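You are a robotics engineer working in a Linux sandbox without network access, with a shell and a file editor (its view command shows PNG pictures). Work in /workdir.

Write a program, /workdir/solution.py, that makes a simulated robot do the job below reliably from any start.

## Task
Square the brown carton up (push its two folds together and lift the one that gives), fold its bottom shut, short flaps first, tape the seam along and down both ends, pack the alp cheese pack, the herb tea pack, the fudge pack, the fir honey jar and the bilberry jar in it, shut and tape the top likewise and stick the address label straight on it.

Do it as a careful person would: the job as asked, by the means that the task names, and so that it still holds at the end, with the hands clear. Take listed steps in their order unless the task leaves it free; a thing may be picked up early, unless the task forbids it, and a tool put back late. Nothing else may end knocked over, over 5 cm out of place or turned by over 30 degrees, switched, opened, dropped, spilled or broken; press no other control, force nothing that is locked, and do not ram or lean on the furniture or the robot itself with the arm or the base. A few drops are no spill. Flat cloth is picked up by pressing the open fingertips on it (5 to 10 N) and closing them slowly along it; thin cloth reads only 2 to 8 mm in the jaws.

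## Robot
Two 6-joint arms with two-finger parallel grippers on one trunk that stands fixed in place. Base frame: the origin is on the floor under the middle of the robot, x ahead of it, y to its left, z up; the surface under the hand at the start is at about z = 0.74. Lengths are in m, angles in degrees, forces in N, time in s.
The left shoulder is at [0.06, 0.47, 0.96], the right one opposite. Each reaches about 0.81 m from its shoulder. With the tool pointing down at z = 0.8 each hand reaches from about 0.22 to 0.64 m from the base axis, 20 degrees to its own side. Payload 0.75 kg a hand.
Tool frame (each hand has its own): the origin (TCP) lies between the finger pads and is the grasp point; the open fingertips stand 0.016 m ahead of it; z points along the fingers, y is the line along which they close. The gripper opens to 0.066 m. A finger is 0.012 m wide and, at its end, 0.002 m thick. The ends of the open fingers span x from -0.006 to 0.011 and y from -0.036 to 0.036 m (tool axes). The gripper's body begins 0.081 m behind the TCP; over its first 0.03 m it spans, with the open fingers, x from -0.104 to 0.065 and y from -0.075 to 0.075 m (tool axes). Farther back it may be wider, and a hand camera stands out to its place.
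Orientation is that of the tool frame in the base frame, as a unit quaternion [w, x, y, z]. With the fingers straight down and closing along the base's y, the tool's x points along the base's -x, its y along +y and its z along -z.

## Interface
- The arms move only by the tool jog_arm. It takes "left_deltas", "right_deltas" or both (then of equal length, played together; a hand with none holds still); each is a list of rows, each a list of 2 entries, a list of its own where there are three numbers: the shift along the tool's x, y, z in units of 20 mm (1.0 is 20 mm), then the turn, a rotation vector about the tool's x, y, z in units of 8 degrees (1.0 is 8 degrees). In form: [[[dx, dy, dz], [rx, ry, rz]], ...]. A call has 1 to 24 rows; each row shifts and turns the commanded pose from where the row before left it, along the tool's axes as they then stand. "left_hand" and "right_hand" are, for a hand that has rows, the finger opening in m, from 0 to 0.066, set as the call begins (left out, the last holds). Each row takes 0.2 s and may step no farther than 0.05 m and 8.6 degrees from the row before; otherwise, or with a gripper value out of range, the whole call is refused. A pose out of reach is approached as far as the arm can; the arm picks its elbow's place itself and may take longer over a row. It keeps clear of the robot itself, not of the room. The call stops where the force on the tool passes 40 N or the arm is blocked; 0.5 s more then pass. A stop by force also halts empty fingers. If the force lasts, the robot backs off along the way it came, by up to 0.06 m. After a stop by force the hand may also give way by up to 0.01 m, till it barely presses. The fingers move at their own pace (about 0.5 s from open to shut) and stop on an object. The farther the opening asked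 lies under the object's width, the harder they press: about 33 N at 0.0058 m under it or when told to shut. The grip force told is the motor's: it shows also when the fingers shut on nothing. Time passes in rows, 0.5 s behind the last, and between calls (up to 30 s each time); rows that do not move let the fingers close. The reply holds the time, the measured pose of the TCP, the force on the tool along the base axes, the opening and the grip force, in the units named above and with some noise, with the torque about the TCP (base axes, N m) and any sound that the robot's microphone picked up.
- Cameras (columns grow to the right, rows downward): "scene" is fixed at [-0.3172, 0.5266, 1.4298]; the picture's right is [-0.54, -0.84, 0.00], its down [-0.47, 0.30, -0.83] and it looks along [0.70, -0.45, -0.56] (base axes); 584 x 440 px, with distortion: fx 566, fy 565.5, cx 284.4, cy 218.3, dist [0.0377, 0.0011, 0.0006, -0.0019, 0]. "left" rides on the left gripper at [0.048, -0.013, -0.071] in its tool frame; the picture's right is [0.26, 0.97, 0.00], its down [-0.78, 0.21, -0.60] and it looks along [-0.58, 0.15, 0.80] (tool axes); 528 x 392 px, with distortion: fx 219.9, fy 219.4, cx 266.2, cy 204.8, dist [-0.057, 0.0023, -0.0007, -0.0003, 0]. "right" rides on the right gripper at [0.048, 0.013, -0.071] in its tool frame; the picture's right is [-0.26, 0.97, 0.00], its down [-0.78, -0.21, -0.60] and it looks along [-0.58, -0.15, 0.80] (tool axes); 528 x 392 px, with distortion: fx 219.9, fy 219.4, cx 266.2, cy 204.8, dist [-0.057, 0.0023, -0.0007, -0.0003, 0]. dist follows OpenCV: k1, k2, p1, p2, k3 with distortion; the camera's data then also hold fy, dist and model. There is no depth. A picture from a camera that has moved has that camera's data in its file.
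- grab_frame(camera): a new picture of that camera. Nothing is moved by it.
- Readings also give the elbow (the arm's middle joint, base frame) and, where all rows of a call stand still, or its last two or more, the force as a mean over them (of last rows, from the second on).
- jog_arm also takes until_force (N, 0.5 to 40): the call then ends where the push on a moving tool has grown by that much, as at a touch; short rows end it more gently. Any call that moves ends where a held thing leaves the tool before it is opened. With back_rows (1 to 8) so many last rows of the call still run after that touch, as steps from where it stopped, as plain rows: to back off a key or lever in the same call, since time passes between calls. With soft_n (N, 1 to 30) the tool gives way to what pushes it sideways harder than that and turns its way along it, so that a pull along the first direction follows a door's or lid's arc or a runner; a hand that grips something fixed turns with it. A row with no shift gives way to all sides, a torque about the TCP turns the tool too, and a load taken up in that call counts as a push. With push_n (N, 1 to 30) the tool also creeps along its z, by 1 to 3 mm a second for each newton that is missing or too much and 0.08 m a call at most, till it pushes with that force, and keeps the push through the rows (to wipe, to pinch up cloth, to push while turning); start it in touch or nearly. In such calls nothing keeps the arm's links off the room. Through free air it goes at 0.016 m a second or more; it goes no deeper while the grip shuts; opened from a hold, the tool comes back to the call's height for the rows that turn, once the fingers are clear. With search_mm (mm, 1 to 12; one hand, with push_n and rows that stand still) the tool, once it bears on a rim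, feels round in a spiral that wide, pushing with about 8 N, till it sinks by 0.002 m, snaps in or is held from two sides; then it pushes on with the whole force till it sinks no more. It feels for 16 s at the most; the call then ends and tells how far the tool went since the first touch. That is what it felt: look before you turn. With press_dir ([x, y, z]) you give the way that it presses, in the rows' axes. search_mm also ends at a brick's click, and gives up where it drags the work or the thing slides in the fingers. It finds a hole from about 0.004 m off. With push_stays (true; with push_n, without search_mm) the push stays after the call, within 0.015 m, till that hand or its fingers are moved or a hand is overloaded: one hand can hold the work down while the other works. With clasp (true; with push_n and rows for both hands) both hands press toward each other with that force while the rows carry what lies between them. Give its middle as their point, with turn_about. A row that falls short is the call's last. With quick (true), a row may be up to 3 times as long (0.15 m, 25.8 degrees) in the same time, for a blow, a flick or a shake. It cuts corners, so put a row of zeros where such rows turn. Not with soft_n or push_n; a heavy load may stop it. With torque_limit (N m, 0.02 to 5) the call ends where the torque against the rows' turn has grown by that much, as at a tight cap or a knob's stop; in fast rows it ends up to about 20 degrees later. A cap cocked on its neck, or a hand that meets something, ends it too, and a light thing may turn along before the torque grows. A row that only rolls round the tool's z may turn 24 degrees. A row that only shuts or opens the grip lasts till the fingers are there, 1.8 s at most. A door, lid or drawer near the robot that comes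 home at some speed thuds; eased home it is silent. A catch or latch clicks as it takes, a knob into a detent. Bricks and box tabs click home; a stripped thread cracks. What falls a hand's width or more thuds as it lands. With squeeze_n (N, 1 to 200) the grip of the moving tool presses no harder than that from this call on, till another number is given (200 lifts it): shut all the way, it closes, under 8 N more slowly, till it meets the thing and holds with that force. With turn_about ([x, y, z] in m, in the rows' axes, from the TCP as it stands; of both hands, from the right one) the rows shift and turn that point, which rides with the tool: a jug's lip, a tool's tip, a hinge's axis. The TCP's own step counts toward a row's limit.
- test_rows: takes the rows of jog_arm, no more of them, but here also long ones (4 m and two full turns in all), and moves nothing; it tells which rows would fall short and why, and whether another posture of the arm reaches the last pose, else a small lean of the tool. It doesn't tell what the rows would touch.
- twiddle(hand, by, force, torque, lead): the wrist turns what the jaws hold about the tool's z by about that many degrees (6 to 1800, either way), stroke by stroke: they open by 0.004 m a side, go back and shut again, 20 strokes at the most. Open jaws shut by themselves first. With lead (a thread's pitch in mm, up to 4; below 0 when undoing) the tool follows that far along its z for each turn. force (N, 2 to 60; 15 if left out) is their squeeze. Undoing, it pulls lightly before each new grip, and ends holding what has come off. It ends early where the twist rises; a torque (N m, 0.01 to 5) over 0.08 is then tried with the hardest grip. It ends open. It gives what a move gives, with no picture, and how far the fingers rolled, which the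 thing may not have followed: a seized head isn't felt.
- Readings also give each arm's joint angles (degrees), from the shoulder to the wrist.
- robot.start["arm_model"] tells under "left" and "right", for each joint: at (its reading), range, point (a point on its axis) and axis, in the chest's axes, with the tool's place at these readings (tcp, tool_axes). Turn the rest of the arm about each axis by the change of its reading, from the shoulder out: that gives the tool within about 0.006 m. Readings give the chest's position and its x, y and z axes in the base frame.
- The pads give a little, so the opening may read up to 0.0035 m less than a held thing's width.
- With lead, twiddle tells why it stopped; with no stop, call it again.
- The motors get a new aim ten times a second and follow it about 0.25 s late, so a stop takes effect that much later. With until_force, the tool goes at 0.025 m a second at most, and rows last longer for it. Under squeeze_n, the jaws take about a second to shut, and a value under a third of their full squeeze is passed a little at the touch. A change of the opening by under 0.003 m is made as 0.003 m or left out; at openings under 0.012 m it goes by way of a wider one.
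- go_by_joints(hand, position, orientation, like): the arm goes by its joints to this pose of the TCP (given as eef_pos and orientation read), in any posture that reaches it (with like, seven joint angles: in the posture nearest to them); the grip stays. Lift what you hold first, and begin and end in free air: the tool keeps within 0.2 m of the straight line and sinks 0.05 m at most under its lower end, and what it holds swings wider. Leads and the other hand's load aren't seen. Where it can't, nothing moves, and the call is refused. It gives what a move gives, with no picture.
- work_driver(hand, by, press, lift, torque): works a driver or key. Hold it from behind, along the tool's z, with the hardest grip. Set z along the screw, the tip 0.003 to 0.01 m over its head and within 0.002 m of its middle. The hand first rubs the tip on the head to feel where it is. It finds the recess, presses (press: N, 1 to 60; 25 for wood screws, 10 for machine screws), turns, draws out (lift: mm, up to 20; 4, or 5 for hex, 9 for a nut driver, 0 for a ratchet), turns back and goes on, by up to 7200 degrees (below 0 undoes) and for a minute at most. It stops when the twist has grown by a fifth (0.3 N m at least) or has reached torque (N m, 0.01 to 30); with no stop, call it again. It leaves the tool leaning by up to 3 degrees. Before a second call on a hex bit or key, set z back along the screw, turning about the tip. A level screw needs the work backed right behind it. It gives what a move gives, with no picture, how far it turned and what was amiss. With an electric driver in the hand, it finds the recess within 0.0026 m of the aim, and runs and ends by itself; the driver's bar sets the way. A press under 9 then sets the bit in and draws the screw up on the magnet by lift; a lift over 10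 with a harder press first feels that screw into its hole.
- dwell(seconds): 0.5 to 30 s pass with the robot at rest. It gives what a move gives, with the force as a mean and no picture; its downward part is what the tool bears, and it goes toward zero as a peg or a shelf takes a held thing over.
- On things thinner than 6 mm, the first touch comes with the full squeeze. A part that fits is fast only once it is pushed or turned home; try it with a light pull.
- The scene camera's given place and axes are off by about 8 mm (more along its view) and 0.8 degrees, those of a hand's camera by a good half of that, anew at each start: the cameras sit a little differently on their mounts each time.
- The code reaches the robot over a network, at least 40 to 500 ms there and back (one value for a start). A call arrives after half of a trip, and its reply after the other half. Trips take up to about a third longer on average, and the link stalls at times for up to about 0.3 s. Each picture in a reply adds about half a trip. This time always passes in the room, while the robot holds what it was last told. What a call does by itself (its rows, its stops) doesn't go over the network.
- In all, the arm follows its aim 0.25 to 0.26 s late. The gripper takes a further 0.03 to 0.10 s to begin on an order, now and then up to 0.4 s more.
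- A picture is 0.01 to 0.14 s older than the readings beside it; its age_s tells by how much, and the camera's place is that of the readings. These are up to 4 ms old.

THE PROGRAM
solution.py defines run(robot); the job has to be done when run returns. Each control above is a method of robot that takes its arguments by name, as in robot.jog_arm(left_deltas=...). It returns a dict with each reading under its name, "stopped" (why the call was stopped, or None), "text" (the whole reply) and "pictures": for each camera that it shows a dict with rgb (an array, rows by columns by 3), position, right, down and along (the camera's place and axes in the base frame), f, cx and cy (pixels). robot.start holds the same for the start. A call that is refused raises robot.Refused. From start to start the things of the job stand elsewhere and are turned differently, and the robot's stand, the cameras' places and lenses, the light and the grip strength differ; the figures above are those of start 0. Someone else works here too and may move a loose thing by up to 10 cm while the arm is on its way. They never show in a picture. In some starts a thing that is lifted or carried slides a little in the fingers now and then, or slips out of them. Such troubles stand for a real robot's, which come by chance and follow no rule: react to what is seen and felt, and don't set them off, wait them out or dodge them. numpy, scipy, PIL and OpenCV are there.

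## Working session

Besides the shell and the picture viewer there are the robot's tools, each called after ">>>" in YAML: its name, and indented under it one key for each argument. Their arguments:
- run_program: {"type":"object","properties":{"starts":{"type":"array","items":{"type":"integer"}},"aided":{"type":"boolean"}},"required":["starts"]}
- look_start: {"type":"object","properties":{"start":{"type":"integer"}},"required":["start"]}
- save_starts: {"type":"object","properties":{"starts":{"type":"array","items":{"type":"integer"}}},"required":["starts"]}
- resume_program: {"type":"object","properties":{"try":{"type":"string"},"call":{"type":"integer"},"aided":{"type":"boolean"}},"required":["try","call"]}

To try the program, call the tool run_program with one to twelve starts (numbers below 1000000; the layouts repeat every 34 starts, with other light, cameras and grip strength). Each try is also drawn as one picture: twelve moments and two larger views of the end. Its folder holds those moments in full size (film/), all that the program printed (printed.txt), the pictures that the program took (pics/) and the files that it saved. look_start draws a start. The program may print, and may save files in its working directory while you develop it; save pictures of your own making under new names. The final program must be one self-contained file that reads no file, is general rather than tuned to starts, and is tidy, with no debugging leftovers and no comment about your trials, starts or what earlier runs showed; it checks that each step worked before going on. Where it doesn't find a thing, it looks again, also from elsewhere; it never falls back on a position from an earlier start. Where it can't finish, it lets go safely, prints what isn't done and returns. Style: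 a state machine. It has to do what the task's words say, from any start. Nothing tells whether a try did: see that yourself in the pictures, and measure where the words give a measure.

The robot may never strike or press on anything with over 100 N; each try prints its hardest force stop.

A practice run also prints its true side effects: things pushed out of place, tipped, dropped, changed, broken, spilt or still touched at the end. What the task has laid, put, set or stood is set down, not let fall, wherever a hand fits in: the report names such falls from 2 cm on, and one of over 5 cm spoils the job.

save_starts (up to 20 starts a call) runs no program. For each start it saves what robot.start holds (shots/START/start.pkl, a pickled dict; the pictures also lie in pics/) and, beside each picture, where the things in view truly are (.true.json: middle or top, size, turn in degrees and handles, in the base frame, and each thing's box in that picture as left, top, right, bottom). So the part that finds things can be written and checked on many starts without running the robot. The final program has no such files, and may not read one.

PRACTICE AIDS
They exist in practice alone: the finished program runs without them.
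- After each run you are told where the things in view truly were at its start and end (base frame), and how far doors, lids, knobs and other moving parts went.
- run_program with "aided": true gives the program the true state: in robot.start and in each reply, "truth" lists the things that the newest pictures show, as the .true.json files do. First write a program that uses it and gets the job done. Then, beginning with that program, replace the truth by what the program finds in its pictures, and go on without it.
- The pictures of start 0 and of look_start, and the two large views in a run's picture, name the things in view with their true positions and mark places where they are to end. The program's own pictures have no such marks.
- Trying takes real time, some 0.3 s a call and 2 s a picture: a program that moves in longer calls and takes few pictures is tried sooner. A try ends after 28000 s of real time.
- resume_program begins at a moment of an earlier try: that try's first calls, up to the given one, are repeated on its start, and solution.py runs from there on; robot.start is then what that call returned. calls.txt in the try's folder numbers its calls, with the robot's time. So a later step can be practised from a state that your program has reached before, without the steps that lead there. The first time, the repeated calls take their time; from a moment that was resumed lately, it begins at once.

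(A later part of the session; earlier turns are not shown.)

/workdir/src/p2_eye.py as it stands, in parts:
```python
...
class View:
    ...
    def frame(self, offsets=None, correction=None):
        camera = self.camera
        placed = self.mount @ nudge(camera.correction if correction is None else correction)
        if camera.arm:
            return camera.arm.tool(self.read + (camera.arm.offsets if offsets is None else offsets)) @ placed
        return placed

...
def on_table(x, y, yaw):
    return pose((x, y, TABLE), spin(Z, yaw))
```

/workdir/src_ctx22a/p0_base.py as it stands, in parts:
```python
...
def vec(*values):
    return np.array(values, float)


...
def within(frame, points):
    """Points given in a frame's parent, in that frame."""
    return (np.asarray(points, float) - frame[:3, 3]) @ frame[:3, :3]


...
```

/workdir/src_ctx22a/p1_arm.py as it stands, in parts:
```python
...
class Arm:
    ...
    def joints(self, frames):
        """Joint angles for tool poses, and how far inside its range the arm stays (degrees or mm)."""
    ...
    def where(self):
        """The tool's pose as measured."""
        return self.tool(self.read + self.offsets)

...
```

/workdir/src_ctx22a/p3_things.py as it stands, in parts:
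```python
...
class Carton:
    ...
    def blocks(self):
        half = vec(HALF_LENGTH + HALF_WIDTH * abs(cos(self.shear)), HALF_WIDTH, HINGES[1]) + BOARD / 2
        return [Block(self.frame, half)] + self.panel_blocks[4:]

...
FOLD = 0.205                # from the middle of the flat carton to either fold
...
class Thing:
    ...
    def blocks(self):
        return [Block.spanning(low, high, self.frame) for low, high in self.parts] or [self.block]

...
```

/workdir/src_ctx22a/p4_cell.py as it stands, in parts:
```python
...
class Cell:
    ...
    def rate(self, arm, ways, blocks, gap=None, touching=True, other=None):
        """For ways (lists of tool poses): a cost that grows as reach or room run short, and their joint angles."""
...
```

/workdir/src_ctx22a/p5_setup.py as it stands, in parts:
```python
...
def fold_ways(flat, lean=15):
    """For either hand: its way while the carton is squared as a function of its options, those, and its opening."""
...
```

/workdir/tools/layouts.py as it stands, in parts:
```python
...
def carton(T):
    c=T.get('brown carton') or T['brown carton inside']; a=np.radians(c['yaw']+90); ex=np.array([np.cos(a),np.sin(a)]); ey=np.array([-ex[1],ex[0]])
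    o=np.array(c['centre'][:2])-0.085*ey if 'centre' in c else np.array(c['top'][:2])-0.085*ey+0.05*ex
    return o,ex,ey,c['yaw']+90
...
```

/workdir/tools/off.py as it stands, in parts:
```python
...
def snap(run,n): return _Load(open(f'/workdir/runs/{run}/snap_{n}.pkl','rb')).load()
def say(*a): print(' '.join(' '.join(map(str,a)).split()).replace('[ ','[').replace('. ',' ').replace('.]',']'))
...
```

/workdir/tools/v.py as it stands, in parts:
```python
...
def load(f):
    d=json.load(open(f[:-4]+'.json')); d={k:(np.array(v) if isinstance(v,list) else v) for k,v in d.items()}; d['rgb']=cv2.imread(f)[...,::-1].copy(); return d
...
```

View /workdir/runs/098_start138/film.png

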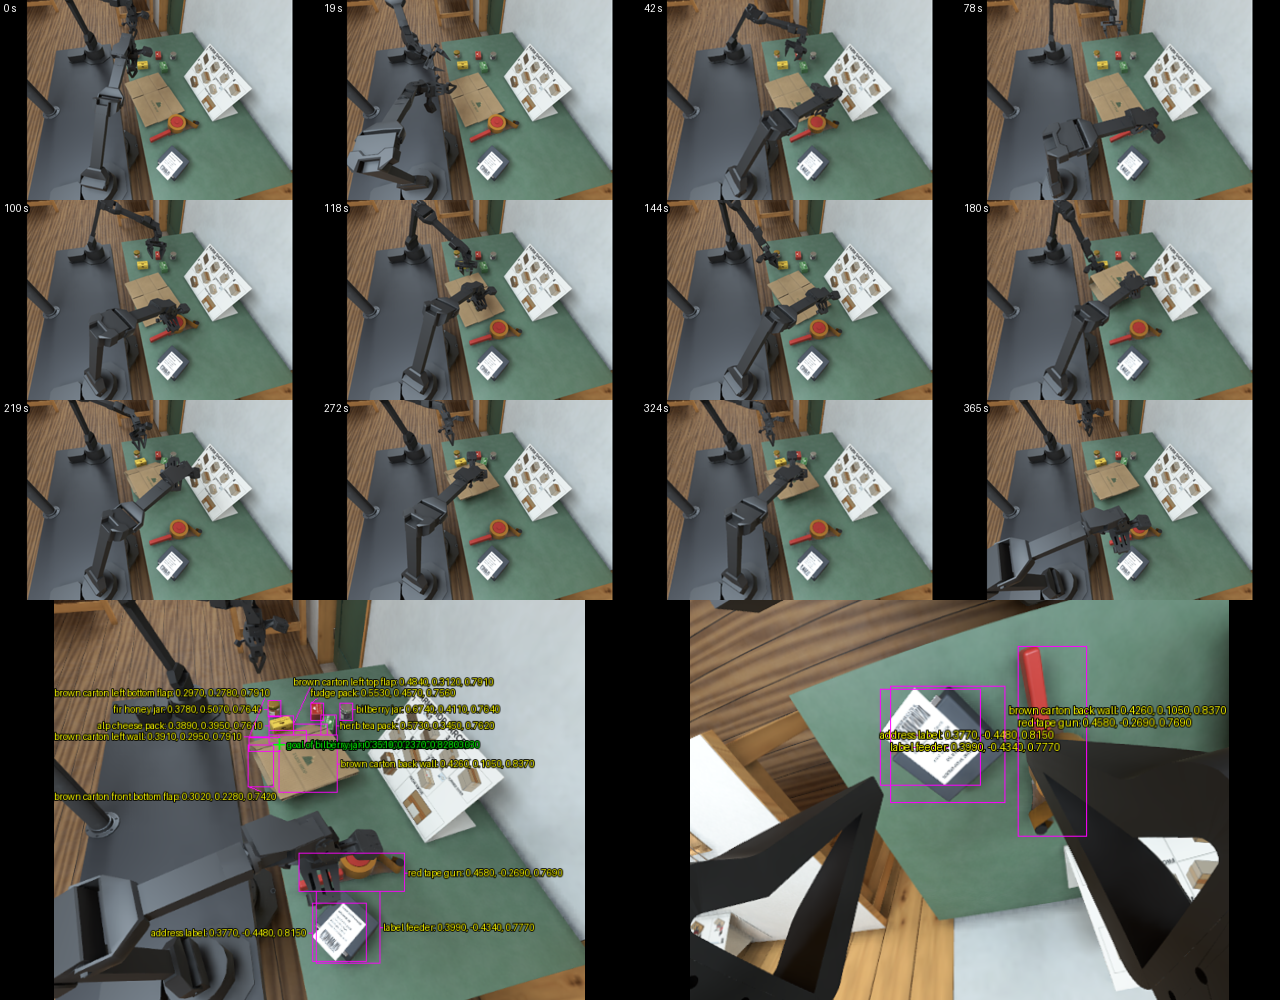

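```bash
cd /workdir; cat src/p1_arm.py
```

```text
# ---------------------------------------------------------------- the arms

UPPER_ARM, FOREARM, HAND, ELBOW_BEND = 0.30594, 0.3, 0.2, 11.31
WRIST_REACH = 0.601
# The wrist stays bent to one side, because rows can't pass through its straight position.
JOINT_LOW = vec(-168, -98, 8, -168, 10, -168)
JOINT_HIGH = vec(168, 66, 172, 168, 121, 168)
JOINT_LEVER = np.radians(vec(0.5, 0.5, 0.4, 0.2, 0.2, 0.12))
JOINT_FRICTION = vec(0.1, 0.95, 0.48, 0.15, 0.15, 0.1)
JOINT_STIFFNESS = vec(160, 170, 150, 70, 45, 6)
FINGERTIP = 0.016
OPEN = 0.066
DOWN = axes_from(-Z, Y)
FINGER_RINGS = vec(0.001, 0.011, 0.023, 0.038, 0.055, 0.075)
TIP_BALLS = 12
HAND_BALLS = np.array([(0, y, -0.092, 0.02) for y in (-0.058, -0.03, 0, 0.03, 0.058)]
                      + [(0.05, y, -0.086, 0.017) for y in (-0.012, 0.012)]
                      + [(-0.082, 0, -0.12, 0.03), (-0.04, 0, -0.125, 0.026)]
                      + [(0, 0, z, 0.036) for z in (-0.128, -0.165, -0.2)])
NO_LOAD = np.zeros((0, 4))
ROBOT_BLOCKS = [Block.spanning((-0.3, -0.64, 0.6), (0.18, 0.64, 0.83)),
                Block.spanning((-0.26, -0.06, 0.8), (-0.14, 0.06, 1.8))]


def at_tip(point, axes):
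    """The tool pose with the fingertips at a point."""
    return pose(point - FINGERTIP * axes[:, 2], axes)


def leaning(degrees, toward):
    """Tool axes, pointing down but for a lean toward an azimuth, the jaws closing in the plane of the lean."""
    return spin(Z, toward + 90) @ spin(X, degrees) @ DOWN


class Arm:
    """One arm: its kinematics, its shape and what it was last told."""

    def __init__(self, name):
        self.name = name
        self.mirror = -1 if name == "left" else 1
        self.shoulder = vec(0.06, -0.47 * self.mirror, 0.96)
        self.offsets = np.zeros(6)      # true joint angles less their readings
        self.read = np.zeros(6)         # the joint angles that the motors report
        self.aim = np.zeros(6)          # the true joint angles wanted
        self.sent = np.zeros(6)         # the command that is to bring them about
        self.drift = np.zeros(6)        # the way that each joint last moved
        self.push = np.zeros(3)         # the force that the hand is to exert
        self.push_point = FINGERTIP * Z
        self.gap = OPEN
        self.shunned = []               # joint angles at which the robot would not go on
        self.hold()

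    def hold(self, frame=pose(axes=DOWN), balls=NO_LOAD, weight=0.0, max_tilt=120):
        """Notes what the hand holds: its frame in the tool's, balls round it, its weight and how far its z may tip."""
        self.load = np.c_[carry(frame, balls[:, :3]), balls[:, 3]]
        self.weight, self.upward, self.max_tilt = weight, frame[:3, 2], max_tilt

    def chain(self, q):
        """The elbow, the wrist, and the axes of the base, the forearm and the tool."""
        base = spin(Z, self.mirror * q[..., 0])
        elbow = self.shoulder + UPPER_ARM * (base @ spin(Y, q[..., 1] + ELBOW_BEND))[..., 2]
        fore = base @ spin(Y, q[..., 1] + q[..., 2])
        tool = fore @ spin(Z, self.mirror * q[..., 3]) @ spin(Y, q[..., 4]) @ spin(Z, self.mirror * q[..., 5])
        return elbow, elbow + FOREARM * fore[..., 2], base, fore, tool

    def tool(self, q):
        _, wrist, _, _, axes = self.chain(q)
        return pose(wrist + HAND * axes[..., 2], axes)

    def joints(self, frames):
        """Joint angles for tool poses, and how far inside its range the arm stays (degrees or mm)."""
        frames = np.asarray(frames)
        span = frames[..., :3, 3] - HAND * frames[..., :3, 2] - self.shoulder
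        reach = np.linalg.norm(span, axis=-1)
        fold = np.degrees(np.arccos(np.clip(
            (reach ** 2 - UPPER_ARM ** 2 - FOREARM ** 2) / (2 * UPPER_ARM * FOREARM), -1, 1)))
        upper = np.degrees(np.arccos(span[..., 2] / reach)
                           - np.arctan2(FOREARM * sin(fold), UPPER_ARM + FOREARM * cos(fold)))
        m = np.swapaxes(spin(Z, azimuth(span)) @ spin(Y, upper + fold), -1, -2) @ frames[..., :3, :3]
        q = np.stack([self.mirror * azimuth(span), upper - ELBOW_BEND, fold + ELBOW_BEND,
                      self.mirror * azimuth(m[..., :, 2]), np.degrees(np.arccos(np.clip(m[..., 2, 2], -1, 1))),
                      self.mirror * np.degrees(np.arctan2(m[..., 2, 1], -m[..., 2, 0]))], -1)
        return q, np.minimum(np.minimum(q - JOINT_LOW, JOINT_HIGH - q).min(-1), 1000 * (WRIST_REACH - reach))

    def drawn_in(self, frame):
        """A tool pose, shifted toward the shoulder as far as is needed to bring it well within reach."""
        span = frame[:3, 3] - HAND * frame[:3, 2] - self.shoulder
        return shifted(frame, -unit(span) * max(np.linalg.norm(span) + 0.012 - WRIST_REACH, 0))

    def leaned_in(self, frame, lever):
        """A tool pose, leaned toward the shoulder about a point so far below it, as is needed to bring it well within reach."""
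        foot = frame[:3, 3] - lever * Z
        poses = pose(foot, spin(np.cross(Z, self.shoulder - foot), np.arange(16))) @ shifted(frame, -foot)
        return poses[np.argmax(np.minimum(self.joints(poses)[1], 12))]

    def give(self, q, force):
        """How far the joints yield when the hand exerts a force."""
        elbow, wrist, base, fore, tool = self.chain(q)
        point = wrist + tool @ (HAND * Z + self.push_point)
        axes = [self.mirror * Z, base[:, 1], base[:, 1], self.mirror * fore[:, 2],
                (fore @ spin(Z, self.mirror * q[3]))[:, 1], self.mirror * tool[:, 2]]
        pivots = np.array([self.shoulder, self.shoulder, elbow, wrist, wrist, wrist])
        return np.degrees(np.cross(axes, point - pivots) @ force / JOINT_STIFFNESS)

    def hand_balls(self, gap, load):
        """Balls (x, y, z, radius) that fill the hand and its load, in the tool frame, fingertips first."""
        radius = np.minimum(0.001 + 0.195 * FINGER_RINGS, 0.012)
        width = np.minimum(0.006 + 0.39 * FINGER_RINGS, 0.03) - radius
        fingers = [(a * w, b * (gap / 2 + r), FINGERTIP - d, r)
                   for d, r, w in zip(FINGER_RINGS, radius, width) for a in (-1, 1) for b in (-1, 1)]
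        return np.vstack([fingers, HAND_BALLS, load])

    def balls(self, q, gap=None, load=None):
        """Centres and radii of balls that fill the arm, for each row of joint angles. The upper arm's come last."""
        hand = self.hand_balls(self.gap if gap is None else gap, self.load if load is None else load)
        elbow, wrist, _, _, tool = self.chain(np.atleast_2d(q))
        centres = [wrist[:, None] + (hand[:, :3] + HAND * Z) @ np.swapaxes(tool, 1, 2),
                   wrist[:, None] + vec(0.15, 0.3, 0.45, 0.6, 0.8)[:, None] * (elbow - wrist)[:, None],
                   elbow[:, None] + vec(0, 0.25, 0.5, 0.75, 1)[:, None] * (self.shoulder - elbow)[:, None],
                   np.broadcast_to(self.shoulder - 0.08 * Z, (len(tool), 1, 3))]
        return np.concatenate(centres, 1), np.r_[hand[:, 3], [0.038] * 5, 0.055, 0.045, 0.045, 0.045, 0.08, 0.1]

    def apart(self, q, other, gap=None):
        """The room left to the balls of the other arm, for each row of joint angles."""
        centres, radii = self.balls(q, gap)
        distances = np.linalg.norm(centres[:, :, None] - other[0][:, None], axis=-1)
        return (distances - radii[:, None] - other[1]).min((1, 2)) - 0.008

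    def rooms(self, q, blocks, other=None, gap=None, touching=False):
        """The room between the arm and each obstacle, for each row of joint angles.

        other holds the balls of the other arm. With touching, the fingertips and the load don't count.
        """
        centres, radii = self.balls(q, gap)
        moving = np.arange(len(radii) - 6)
        if touching:
            moving = np.r_[TIP_BALLS:len(moving) - 5 - len(self.load), moving[-5:]]
        points, sizes = centres[:, moving], radii[moving]
        room = [(block.distance(points) - sizes).min(1) for block in blocks + ROBOT_BLOCKS]
        room.append((points[..., 2] - TABLE - sizes).min(1))
        own = np.linalg.norm(points[:, :-5, None] - centres[:, None, -5:], axis=-1)
        room.append((own - sizes[:-5, None] - radii[-5:]).min((1, 2)) - 0.008)
        if other is not None:
            room.append(self.apart(q, other, gap))
        return np.array(room)

    def clearance(self, *arguments):
        return self.rooms(*arguments).min(0)

    @property
    def where(self):
        """The tool's pose as measured."""
        return self.tool(self.read + self.offsets)

    @property
    def target(self):
        return self.tool(self.aim)

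    @property
    def tip(self):
        return carry(self.where, FINGERTIP * Z)


def joint_line(points, spacing):
    """Evenly spaced joint angles along a chain of joint angles, both ends included."""
    points = np.array(points)
    along = np.r_[0, np.cumsum(np.linalg.norm(np.diff(points, axis=0) * JOINT_LEVER, axis=1) + 1e-9)]
    marks = np.linspace(0, along[-1], int(along[-1] / spacing) + 2)
    return np.column_stack([np.interp(marks, along, joint) for joint in points.T])


def find_route(arm, goal, blocks, other, gap):
    """A chain of joint angles from the arm's aim to a goal that keeps clear of everything, or None."""
    ends = np.array([arm.aim, goal])
    end_rooms = arm.rooms(ends, blocks, other, gap)[:, None] - 0.003
    least_upright = min(cos(arm.max_tilt), arm.target[2, :3] @ arm.upward - 0.03)
    rng = np.random.default_rng(0)

    def clear(a, b):
        line = joint_line([a, b], 0.015)
        from_ends = np.linalg.norm((line[:, None] - ends) * JOINT_LEVER, axis=-1)
        wanted = np.minimum((end_rooms + 0.12 * from_ends).min(2), 0.022)
        return (np.all(arm.tool(line)[:, 2, :3] @ arm.upward > least_upright)
                and np.all(arm.rooms(line, blocks, other, gap) > wanted))

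    def length(chain):
        return np.linalg.norm(np.diff(chain, axis=0) * JOINT_LEVER, axis=1).sum()

    def shortened(chain):
        for _ in range(60):
            marks = joint_line(chain, 0.03)
            i, j = np.sort(rng.choice(len(marks), 2, replace=False))
            along = np.array([length(chain[:k + 1]) for k in range(len(chain))]) / length(chain) * (len(marks) - 1)
            shorter = np.vstack([chain[along < i], marks[[i, j]], chain[along > j + 1e-6]])
            if length(shorter) < length(chain) - 0.01 and clear(marks[i], marks[j]):
                chain = shorter
        return chain

    if clear(*ends):
        return ends
    trees = [[ends[:1]], [ends[1:]]]
    for k in range(1200):
        grown, opposite = trees[k % 2], trees[1 - k % 2]
        if k < 12:
            sample = arm.joints(shifted(arm.tool(ends[k % 2]), 0.04 * (1 + k // 2) * Z))[0]
        else:
            sample = ends[0] + rng.uniform(-0.2, 1.2, 6) * (ends[1] - ends[0]) + rng.normal(0, 30, 6)
        sample = np.clip(sample, JOINT_LOW + (3, 3, 22, 3, 3, 3), JOINT_HIGH - 3)
        branch = min(grown, key=lambda chain: length([chain[-1], sample]))
        node = branch[-1] + (sample - branch[-1]) * min(1, rng.uniform(0.04, 0.3) / length([branch[-1], sample]))
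        if not clear(branch[-1], node):
            continue
        grown.append(np.vstack([branch, node]))
        for meeting in sorted(opposite, key=lambda chain: length([chain[-1], node]))[:2]:
            if clear(node, meeting[-1]):
                chain = np.vstack([grown[-1], meeting[::-1]])
                return shortened(chain[::-1] if k % 2 else chain)
    return None


class Body:
    """Moves the two arms and keeps their readings."""

    def __init__(self, robot):
        self.robot = robot
        self.left, self.right = self.arms = Arm("left"), Arm("right")
        self.sounds = []
        self.note(robot.start)
        for arm in self.arms:
            self.adopt(arm)

    def other(self, arm):
        return self.right if arm is self.left else self.left

    def note(self, reply):
        self.reply = reply
        if reply.get("heard"):
            self.sounds.append(str(reply["heard"]))
        for arm in self.arms:
            w, x, y, z = reply[arm.name + "_orientation"]
            frame = pose(reply[arm.name + "_eef_pos"], Rotation.from_quat([x, y, z, w]).as_matrix())
            arm.read = arm.joints(frame)[0]

    @staticmethod
    def adopt(arm):
        """Takes the measured pose as the commanded one, as the robot does after a stop."""
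        arm.sent, arm.aim = arm.read.copy(), arm.read + arm.offsets
        arm.drift, arm.push = np.zeros(6), np.zeros(3)

    def opening(self, arm):
        return self.reply[arm.name + "_finger_gap"]

    def force(self, arm):
        return vec(*self.reply[arm.name + "_contact_force"])

    def play(self, tracks, rest=1, push=None, gaps=None, **options):
        """Follows rows of joint angles, leading the soft joints by their friction and by the push wanted."""
        count = len(next(iter(tracks.values())))
        states = {}
        for arm, track in tracks.items():
            force = vec(*(push or {}).get(arm, arm.push))
            aim, drift, rows = arm.aim, arm.drift, [np.r_[arm.sent, arm.aim, arm.drift, arm.push]]
            for k, q in enumerate(track, 1):
                now = arm.push + (force - arm.push) * k / count
                drift, aim = np.clip(drift + (q - aim) / 0.15, -1, 1), q
                rows.append(np.r_[q - arm.offsets + JOINT_FRICTION * drift + arm.give(q, now + arm.weight * Z), q, drift, now])
            states[arm] = np.array(rows)
        parts = np.ones(count)
        for arm, rows in states.items():
            frames = arm.tool(rows[:, :6])
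            parts = np.maximum.reduce([parts, np.linalg.norm(np.diff(frames[:, :3, 3], axis=0), axis=1) / 0.042,
                                       np.linalg.norm(turn_between(frames[:-1], frames[1:]), axis=1) / 7.8])
        marks = np.r_[0, np.concatenate([k + np.arange(1, n + 1) / n for k, n in enumerate(np.ceil(parts))]),
                      [count] * rest]
        for arm, rows in states.items():
            states[arm] = np.column_stack([np.interp(marks, np.arange(count + 1), column) for column in rows.T])
        for arm, gap in (gaps or {}).items():
            options[arm.name + "_hand"] = arm.gap = float(gap)
        for first in range(0, len(marks) - 1, 24):
            self.send({arm: rows[first:first + 25] for arm, rows in states.items()}, options)

    def send(self, states, options):
        deltas = {}
        for arm, rows in states.items():
            frames = arm.tool(rows[:, :6])
            shifts = np.einsum("nij,ni->nj", frames[:-1, :3, :3], np.diff(frames[:, :3, 3], axis=0))
            turns = turn_between(frames[:-1], frames[1:])
            deltas[arm.name + "_deltas"] = np.stack([shifts / 0.02, turns / 8], 1).tolist()
            arm.sent, arm.aim, arm.drift, arm.push = np.split(rows[-1], [6, 12, 18])
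        self.note(self.robot.jog_arm(**deltas, **options))
        short = any("out of reach" in key for key in self.reply)
        if short or self.reply["stopped"]:
            for arm in states:
                self.adopt(arm)
                arm.shunned += [arm.aim] if short else []
            raise Trouble("a pose was out of reach" if short else f"the arm stopped: {self.reply['stopped']}")

    def move(self, ways, step=0.025, turn=6.0, rows=1, **options):
        """Goes in straight lines through one or more tool poses for each arm, the arms in step."""
        ways = {arm: np.concatenate([[arm.target], np.reshape(way, (-1, 4, 4))]) for arm, way in ways.items()}
        counts = rows
        for way in ways.values():
            counts = np.maximum(counts, np.maximum(np.linalg.norm(np.diff(way[:, :3, 3], axis=0), axis=1) / step,
                                                   np.linalg.norm(turn_between(way[:-1], way[1:]), axis=1) / turn))
        counts = np.ceil(counts - 1e-6)
        tracks = {}
        for arm, way in ways.items():
            frames = np.concatenate([between(a, b, np.arange(1, n + 1) / n) for a, b, n in zip(way, way[1:], counts)])
            tracks[arm], margins = arm.joints(frames)
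            jumps = np.abs(np.diff(np.vstack([arm.aim, tracks[arm]]), axis=0))
            if margins.min() < min(-3, arm.joints(way[0])[1] - 1) or jumps.max() > 60:
                raise Trouble(f"the {arm.name} arm can't follow its way")
        self.play(tracks, **options)

    def stay(self, *arms, **options):
        self.move({arm: arm.target for arm in arms}, **options)

    def grip(self, arm, gap, **options):
        self.stay(arm, gaps={arm: gap}, rest=4, **options)

    def feel(self, directions, limit, stride=0.004):
        """Moves hands on till each meets something, and leaves them just touching. Tells how far each went."""
        def resistance(arm):
            return (1500 * (arm.target - arm.where)[:3, 3] - self.force(arm)) @ directions[arm]

        starts = {arm: arm.target for arm in directions}
        idle = {arm: np.clip(resistance(arm), 0, 7) for arm in directions}
        for _ in range(int(limit / stride) + 3):
            free = [arm for arm in directions if resistance(arm) < idle[arm] + 12]
            if not free:
                break
            self.move({arm: shifted(arm.target, stride * directions[arm]) for arm in free})
        else:
            raise Trouble("a hand did not meet what it felt for")
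        gone = {arm: ((arm.where - starts[arm])[:3, 3] @ way) * way for arm, way in directions.items()}
        self.move({arm: shifted(starts[arm], gone[arm]) for arm in directions}, rest=0)
        return gone

    def settle(self, *arms):
        """In free air, learns how far each arm sags under its command, to make up for it from now on."""
        for arm in arms:
            arm.sent = arm.sent + 0.7 * np.clip(arm.read + arm.offsets - arm.aim, -3, 3)

    def trim(self, *arms, tolerance=0.0015):
        """In free air, moves the hands on till they are measured where they were told to go."""
        for _ in range(2):
            goals = {arm: arm.target for arm in arms if np.linalg.norm(
                carry(arm.where, arm.push_point) - carry(arm.target, arm.push_point)) > tolerance}
            for arm in goals:
                error = np.clip(arm.read + arm.offsets - arm.aim, -4, 4)
                arm.aim, arm.sent = arm.aim + error, arm.sent + error
            if goals:
                self.move(goals, rest=1)

    def travel(self, goals, blocks, gaps=None):
        """Takes the arms to tool poses (or joint angles) by routes that keep clear of the blocks and each other."""
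        goals = {arm: goal if goal.ndim == 1 else arm.joints(goal)[0] for arm, goal in goals.items()}
        gaps = gaps or {}
        if any(arm.joints(arm.tool(q))[1] < -3 or q[2] < 16 for arm, q in goals.items()):
            raise Trouble("a goal is out of reach")
        for order in itertools.permutations(goals):
            routes, standing = {}, {arm: arm.aim for arm in self.arms}
            for arm in order:
                other = self.other(arm)
                route = find_route(arm, goals[arm], blocks, other.balls(standing[other]), gaps.get(arm))
                if route is None:
                    break
                routes[arm], standing[arm] = route, goals[arm]
            else:
                break
        else:
            raise Trouble("no clear route")
        lines = {arm: joint_line(route, 0.035) for arm, route in routes.items()}
        count = max(map(len, lines.values()))
        even = {arm: line[np.minimum(np.arange(count), len(line) - 1)] for arm, line in lines.items()}
        together = len(even) == 1 or self.left.apart(even[self.left], self.right.balls(even[self.right])).min() > 0.025
        for batch in [even] if together else [{arm: line} for arm, line in lines.items()]:
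            self.play({arm: line[1:] for arm, line in batch.items()}, rest=2,
                      push={arm: np.zeros(3) for arm in batch}, gaps={arm: gaps[arm] for arm in batch if arm in gaps})
            self.settle(*batch)
```

```bash
cd /workdir; cat > tmp/a3.py <<'E'
import glob,pickle,numpy as np,re,sys
np.set_printoptions(precision=3,suppress=True,linewidth=250)
for d in sorted(glob.glob('/workdir/runs/09[0-9]_*')+glob.glob('/workdir/runs/08[0-9]_*')):
    try: L={e['n']:e for e in pickle.load(open(d+'/log.pkl','rb'))}
    except Exception: continue
    txt=open(d+'/printed.txt').read()
    m=re.search(r'((?:\[\d+ \d+s\] press \d+ \[.*\]\n)+)\[(\d+) \d+s\] true_up\n((?:.*\n){1,3})',txt)
    if not m: continue
    n=int(m[2]); pr=re.findall(r'press (\d+)',m[1]); sh=re.findall(r'lW(\d+)',m[3])
    ks=sorted(k for k in L if k<=n)[-4:]
    a,b,c=L[ks[0]],L[ks[1]],L[ks[2]]
    print(d[-12:],','.join(pr),'before',np.round(a['right']['F']).astype(int),np.array(a['right']['pos'])[2],'push',a['right']['push'].round(0),'held',np.round(c['right']['F']).astype(int),np.array(c['right']['pos'])[2],'->',sh[:1])
E
python3 tmp/a3.py | tail -60 | sed 's/\[ /[/g; s/  */ /g'
```

```text
s/080_start0 6,10 before [-3 -3 19] 0.9457 push [-0. 1. -10.] held [-5 -12 22] 0.8976 -> ['91']
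/080_start14 6,9,13 before [2 -5 17] 0.9414 push [ 0. 1. -13.] held [-4 -9 18] 0.8987 -> ['91']
/080_start22 6,9,13 before [1 -4 21] 0.946 push [ 0. 1. -13.] held [-5 -10 19] 0.8996 -> ['91']
/080_start28 6,9,13 before [1 -3 16] 0.9409 push [ 0. 1. -13.] held [-6 -10 18] 0.8958 -> ['91']
/080_start32 6,10 before [4 -2 12] 0.9395 push [-0. 1. -10.] held [-2 -9 16] 0.8877 -> ['91']
/080_start53 6,9,13 before [3 -3 17] 0.9425 push [-0. 1. -13.] held [-3 -6 2] 0.8617 -> ['90']
/080_start66 6,10 before [2 -2 14] 0.9399 push [-0. 1. -10.] held [-3 -11 18] 0.8925 -> ['91']
s/080_start8 6,10 before [1 -3 19] 0.9495 push [ 0. 1. -10.] held [-5 -10 21] 0.9031 -> ['91']
082_start102 6,9 before [0 -4 16] 0.9459 push [-0. 1. -9.] held [-4 -9 18] 0.8976 -> ['91']
082_start104 6,9,12 before [2 -3 13] 0.9422 push [-0. 1. -12.] held [-4 -6 7] 0.8737 -> ['90']
082_start107 6,9,12 before [2 -3 17] 0.9399 push [ 0. 1. -12.] held [-5 -10 18] 0.8923 -> ['91']
082_start108 6,9 before [1 -3 16] 0.942 push [0. 1. -9.] held [-4 -8 18] 0.8951 -> ['91']
096_start121 6,9,12 before [2 -2 16] 0.943 push [-0. 1. -12.] held [-2 -2 3] 0.8637 -> ['86']
096_start124 6,9,12 before [1 -4 18] 0.945 push [ 0. 1. -12.] held [-6 -10 20] 0.8991 -> ['91']
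096_start125 6,9,12,15 before [2 -3 15] 0.9409 push [ 0. 1. -15.] held [-5 -10 19] 0.8968 -> ['91']
096_start126 6,9 before [-1 -4 13] 0.9531 push [-0. 1. -9.] held [-4 -9 16] 0.9052 -> ['91']
096_start127 6,9,12,15 before [1 -4 15] 0.9461 push [ 0. 1. -15.] held [-4 -10 19] 0.8998 -> ['91']
096_start128 6,9,12,15,18 before [3 -3 20] 0.9485 push [-0. 1. -18.] held [-5 -10 19] 0.9009 -> ['91']
096_start129 6,9 before [-1 -4 18] 0.9483 push [0. 1. -9.] held [-6 -12 21] 0.9006 -> ['91']
096_start130 6,9 before [2 -1 11] 0.9417 push [0. 1. -9.] held [-4 -11 18] 0.8961 -> ['91']
096_start131 6,9 before [-2 -3 15] 0.9523 push [-0. 1. -9.] held [-7 -11 17] 0.9048 -> ['91']
096_start132 6,9 before [0 -4 17] 0.9493 push [0. 1. -9.] held [-6 -10 20] 0.9025 -> ['91']
096_start133 6,9 before [0 -3 18] 0.9402 push [0. 1. -9.] held [-6 -11 20] 0.8907 -> ['91']
096_start134 6,9,12 before [1 -3 16] 0.9386 push [-0. 1. -12.] held [2 -3 17] 0.8924 -> ['90']
098_start135 6,9,12 before [1 -3 15] 0.9485 push [ 0. 1. -12.] held [-5 -10 20] 0.9015 -> ['91']
098_start136 6,9 before [0 -3 15] 0.9456 push [-0. 1. -9.] held [-4 -11 21] 0.8978 -> ['91']
098_start137 6,9,12,15 before [2 -3 20] 0.9394 push [-0. 1. -15.] held [-5 -10 18] 0.8926 -> ['91']
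098_start138 6,9,12 before [3 -2 13] 0.942 push [-0. 1. -12.] held [-3 -5 2] 0.8645 -> ['33']
098_start139 6,9 before [1 -1 20] 0.9423 push [0. 1. -9.] held [-5 -9 20] 0.8943 -> ['91']
098_start140 6,9,12 before [3 -2 14] 0.938 push [-0. 1. -12.] held [-4 -10 18] 0.8908 -> ['91']
098_start141 6,9 before [1 -1 11] 0.9407 push [0. 1. -9.] held [-4 -10 18] 0.8921 -> ['91']
098_start142 6,9 before [2 -3 17] 0.9412 push [0. 1. -9.] held [-4 -10 18] 0.895 -> ['91']
098_start144 6,9 before [0 -3 16] 0.9501 push [0. 1. -9.] held [-5 -10 19] 0.903 -> ['91']
098_start155 6,9,12 before [2 -4 15] 0.9424 push [-0. 1. -12.] held [-3 -6 3] 0.861 -> ['90']
098_start158 6,9,12 before [3 -3 16] 0.9453 push [ 0. 1. -12.] held [-4 -8 18] 0.8996 -> ['91']
098_start163 6,9 before [-1 -4 16] 0.9485 push [0. 1. -9.] held [-6 -11 20] 0.9005 -> ['91']
```

```bash
cd /workdir; cat > tmp/a3.py <<'E'
exec(open('/workdir/tools/off.py').read())
import re
for d in sorted(glob.glob('/workdir/runs/09[0-9]_*')+glob.glob('/workdir/runs/08[0-9]_*')):
    try: L={e['n']:e for e in pickle.load(open(d+'/log.pkl','rb'))}
    except Exception: continue
    txt=open(d+'/printed.txt').read()
    m=re.search(r'((?:\[\d+ \d+s\] press \d+ \[.*\]\n)+)\[(\d+) \d+s\] true_up\n.*true \[(\S+) (\S+) (\S+?) ?\] az (\d+).*lW(\d+)',txt)
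    if not m: continue
    n=int(m[2]); ks=sorted(k for k in L if k<=n)[-4:]; a,b,c=L[ks[0]],L[ks[1]],L[ks[2]]
    try: job=snap(d.split('/')[-1],n)
    except Exception as e: continue
    flat=on_table(*job.flat); true=vec(*map(float,m.group(3,4,5)))
    opt=re.findall(r'dict_values\(\[\((.*?)\), \((.*?)\)\]',txt)[0]
    say(d[-9:],'Fz',round(c['right']['F'][2]),'->',m[7],'moved',((within(flat,true)-within(flat,job.carton.frame[:3,3]))[:2]*1000).round(),'turn',int(m[6])-90-round(job.flat[2]),job.flat.round(2),opt[1],'q',np.round(a['right']['q'])[[4,5,6]])
E
python3 tmp/a3.py
```

```text
80_start0 Fz 22 -> 91 moved [-9 -34] turn 0 [0.46 -0.11 7.09] -0.018, 0, 0, 0, 15 q [41 63 4]
0_start14 Fz 18 -> 91 moved [-9 -34] turn 1 [0.45 0.05 -11.39] 0, 0, -20, 0, 15 q [33 38 31]
0_start22 Fz 19 -> 91 moved [-10 -27] turn 0 [0.43 -0.02 -7.28] -0.018, 0, 0, 0, 15 q [42 45 14]
0_start28 Fz 18 -> 91 moved [-11 -37] turn 0 [0.46 0.07 -5.31] -0.018, 0, 0, 0, 15 q [34 47 26]
0_start32 Fz 16 -> 91 moved [7 5] turn 0 [0.47 -0.01 18.42] 0.018, 0, -20, 0, 15 q [36 67 12]
0_start53 Fz 2 -> 90 moved [-12 29] turn -3 [0.47 0.06 1.61] -0.018, 0, -20, 0, 15 q [31 47 36]
0_start66 Fz 18 -> 91 moved [-10 -40] turn -1 [0.47 0.02 14.1 ] -0.018, 0, 0, 0, 15 q [37 73 4]
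80_start8 Fz 21 -> 91 moved [-6 -29] turn 0 [0.44 -0.07 -4.77] -0.018, -28, 0, 0, 15 q [43 48 13]
_start102 Fz 18 -> 91 moved [-16 -28] turn 0 [0.47 -0.12 8.54] -0.018, 0, 0, 0, 15 q [41 64 0]
_start104 Fz 7 -> 90 moved [-3 24] turn -1 [0.45 0.05 19.69] 0, 0, -20, 0, 15 q [36 64 16]
_start107 Fz 18 -> 91 moved [-12 -34] turn 0 [0.43 0.05 -9.58] 0, 15, 0, 0, 15 q [36 44 28]
_start108 Fz 18 -> 91 moved [-12 -25] turn 1 [0.44 -0.04 -5.65] 0, 0, 0, 0, 15 q [39 48 15]
_start121 Fz 3 -> 86 moved [-4 18] turn -6 [0.46 0.1 5.42] -0.018, 0, -20, 0, 15 q [32 48 35]
_start124 Fz 20 -> 91 moved [-13 -32] turn 0 [0.44 0.02 -22.33] -0.018, 0, 0, 0, 15 q [31 30 42]
_start125 Fz 19 -> 91 moved [-4 -25] turn 1 [0.43 -0 -8.68] -0.018, -28, 0, 0, 15 q [37 40 22]
_start126 Fz 16 -> 91 moved [-3 -25] turn -1 [0.46 -0.01 16.63] 0.018, -15, 0, 0, 15 q [42 79 0]
_start127 Fz 19 -> 91 moved [-3 -33] turn 1 [0.44 0.05 -3.8 ] -0.018, -28, 0, 0, 15 q [40 47 23]
_start128 Fz 19 -> 91 moved [-8 -27] turn 0 [0.45 -0.06 2.39] 0, 15, 0, 0, 15 q [42 58 6]
_start129 Fz 21 -> 91 moved [-11 -26] turn 0 [0.43 -0.12 -9.5 ] -0.018, 15, 0, 0, 15 q [44 44 12]
_start130 Fz 18 -> 91 moved [-14 -39] turn 0 [0.45 0.09 -6.24] -0.018, 0, 0, 0, 15 q [34 46 28]
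_start131 Fz 17 -> 91 moved [-7 -24] turn 1 [0.51 -0.1 0.23] 0, 15, 0, 0, 15 q [42 62 6]
_start132 Fz 20 -> 91 moved [-11 -27] turn 0 [0.43 -0.05 -8 ] -0.018, -15, 0, 0, 15 q [43 43 18]
_start133 Fz 20 -> 91 moved [-15 -31] turn 0 [0.44 -0.1 -0.95] -0.018, 0, 0, 0, 15 q [39 55 5]
_start134 Fz 17 -> 90 moved [-8 -28] turn -1 [0.46 0.02 17 ] -0.018, -28, 0, 0, 15 q [37 71 3]
_start135 Fz 20 -> 91 moved [-8 -31] turn -1 [0.44 0.01 -8.93] -0.018, 0, 0, 0, 15 q [42 44 19]
_start136 Fz 21 -> 91 moved [-8 -34] turn 0 [0.46 -0.12 9.94] -0.018, -15, 0, 0, 15 q [41 65 1]
_start137 Fz 18 -> 91 moved [-7 -31] turn 0 [0.46 0.01 8.82] 0.018, -15, 0, 0, 15 q [37 68 6]
_start138 Fz 2 -> 33 moved [2 131] turn -9 [0.45 0.05 18.84] 0, -15, -20, 0, 15 q [36 61 17]
_start139 Fz 20 -> 91 moved [-16 -26] turn -1 [0.47 -0.1 -0.17] -0.018, 0, 0, 0, 15 q [39 56 7]
_start140 Fz 18 -> 91 moved [-11 -30] turn -1 [0.43 -0.02 3.5 ] -0.018, 0, 0, 0, 15 q [39 56 6]
_start141 Fz 18 -> 91 moved [-15 -42] turn 0 [0.46 0.07 -8.91] 0, 0, 0, 0, 15 q [34 48 31]
_start142 Fz 18 -> 91 moved [-12 -26] turn 0 [0.44 -0.05 -6.01] 0, -15, 0, 0, 15 q [39 45 16]
_start144 Fz 19 -> 91 moved [-12 -28] turn 0 [0.42 -0.09 -1.65] 0, 0, 0, 0, 15 q [44 50 9]
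_start155 Fz 3 -> 90 moved [-0 23] turn -7 [0.46 0.09 5.8 ] -0.018, 0, -20, 0, 15 q [32 49 33]
_start158 Fz 18 -> 91 moved [-15 -27] turn 0 [0.44 0.01 -13.34] 0, 0, 0, 0, 15 q [40 40 22]
_start163 Fz 20 -> 91 moved [-10 -28] turn 1 [0.42 -0.11 -9.85] -0.018, 0, 0, 0, 15 q [43 42 16]
```

```bash
cd /workdir; cat > tmp/a4.py <<'E'
exec(open('/workdir/tools/off.py').read())
import re
for run in '080_start14 080_start32 080_start53 082_start104 096_start121 098_start138 098_start155 096_start130 098_start141 098_start137 096_start126'.split():
    txt=open(f'/workdir/runs/{run}/printed.txt').read(); n=int(re.search(r'\[(\d+) \d+s\] square\n',txt)[1]); job=snap(run,n)
    flat=on_table(*job.flat); blocks=job.blocks(carton=False); out=[run[-8:],job.flat.round(2)]
    for most,base in (0.095,0.095),(0.12,0.095),(0.145,0.095):
        def left_fold(flat,shear): return FOLD-np.interp(shear,(54,64,84),(0,0.25,1))*np.clip(flat[1,3]+base,0,most)
        (wl,ol,gl),(wr,orr,gr)=fold_ways(flat)
        cl,ql=job.rate(job.left,[wl(*o) for o in ol],blocks,gap=gl); cr,qr=job.rate(job.right,[wr(*o) for o in orr],blocks,gap=gr)
        z=np.array([o[2]==0 for o in orr]); k=np.argmin(np.where(z,cr,99))
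        m=max(job.right.joints(wr(*o)[-3:])[1].min() for o in orr if o[2]==0)
        out.append(f'| L {cl.min():.2f} R0 {cr[z].min():.2f} (m {m:.0f}) R20 {cr[~z].min():.2f}')
    say(*out)
E
python3 tmp/a4.py
```

```text
_start14 [0.45 0.1 -10.08] | L 0.00 R0 0.03 (m 10) R20 0.00 | L 0.00 R0 0.00 (m 17) R20 0.00 | L 0.00 R0 0.00 (m 22) R20 0.00
_start32 [0.46 0.03 16.56] | L 0.14 R0 0.64 (m 15) R20 0.09 | L 0.14 R0 0.35 (m 18) R20 0.09 | L 0.14 R0 0.31 (m 18) R20 0.09
_start53 [0.46 0.1 4.63] | L 0.00 R0 inf (m -8) R20 0.03 | L 0.00 R0 0.08 (m 9) R20 0.00 | L 0.00 R0 0.00 (m 15) R20 0.00
start104 [0.45 0.05 19.69] | L 0.00 R0 0.24 (m 10) R20 0.01 | L 0.00 R0 0.19 (m 14) R20 0.01 | L 0.00 R0 0.02 (m 17) R20 0.01
start121 [0.46 0.1 5.42] | L 0.00 R0 inf (m -9) R20 0.03 | L 0.00 R0 0.12 (m 8) R20 0.00 | L 0.00 R0 0.00 (m 14) R20 0.00
start138 [0.45 0.05 18.84] | L 0.01 R0 0.58 (m 11) R20 0.02 | L 0.00 R0 0.18 (m 15) R20 0.02 | L 0.00 R0 0.12 (m 18) R20 0.02
start155 [0.46 0.09 5.8 ] | L 0.00 R0 inf (m -6) R20 0.01 | L 0.00 R0 0.07 (m 9) R20 0.00 | L 0.00 R0 0.00 (m 15) R20 0.00
start130 [0.45 0.09 -6.24] | L 0.00 R0 0.00 (m 13) R20 0.00 | L 0.00 R0 0.00 (m 19) R20 0.00 | L 0.00 R0 0.00 (m 24) R20 0.00
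start141 [0.46 0.07 -8.91] | L 0.00 R0 0.00 (m 15) R20 0.00 | L 0.00 R0 0.00 (m 21) R20 0.00 | L 0.00 R0 0.00 (m 25) R20 0.00
start137 [0.46 0.01 8.82] | L 0.32 R0 0.02 (m 22) R20 0.02 | L 0.31 R0 0.02 (m 23) R20 0.02 | L 0.31 R0 0.02 (m 23) R20 0.02
start126 [0.46 -0.01 16.63] | L 0.00 R0 0.26 (m 20) R20 0.25 | L 0.00 R0 0.26 (m 20) R20 0.25 | L 0.00 R0 0.26 (m 20) R20 0.25
```

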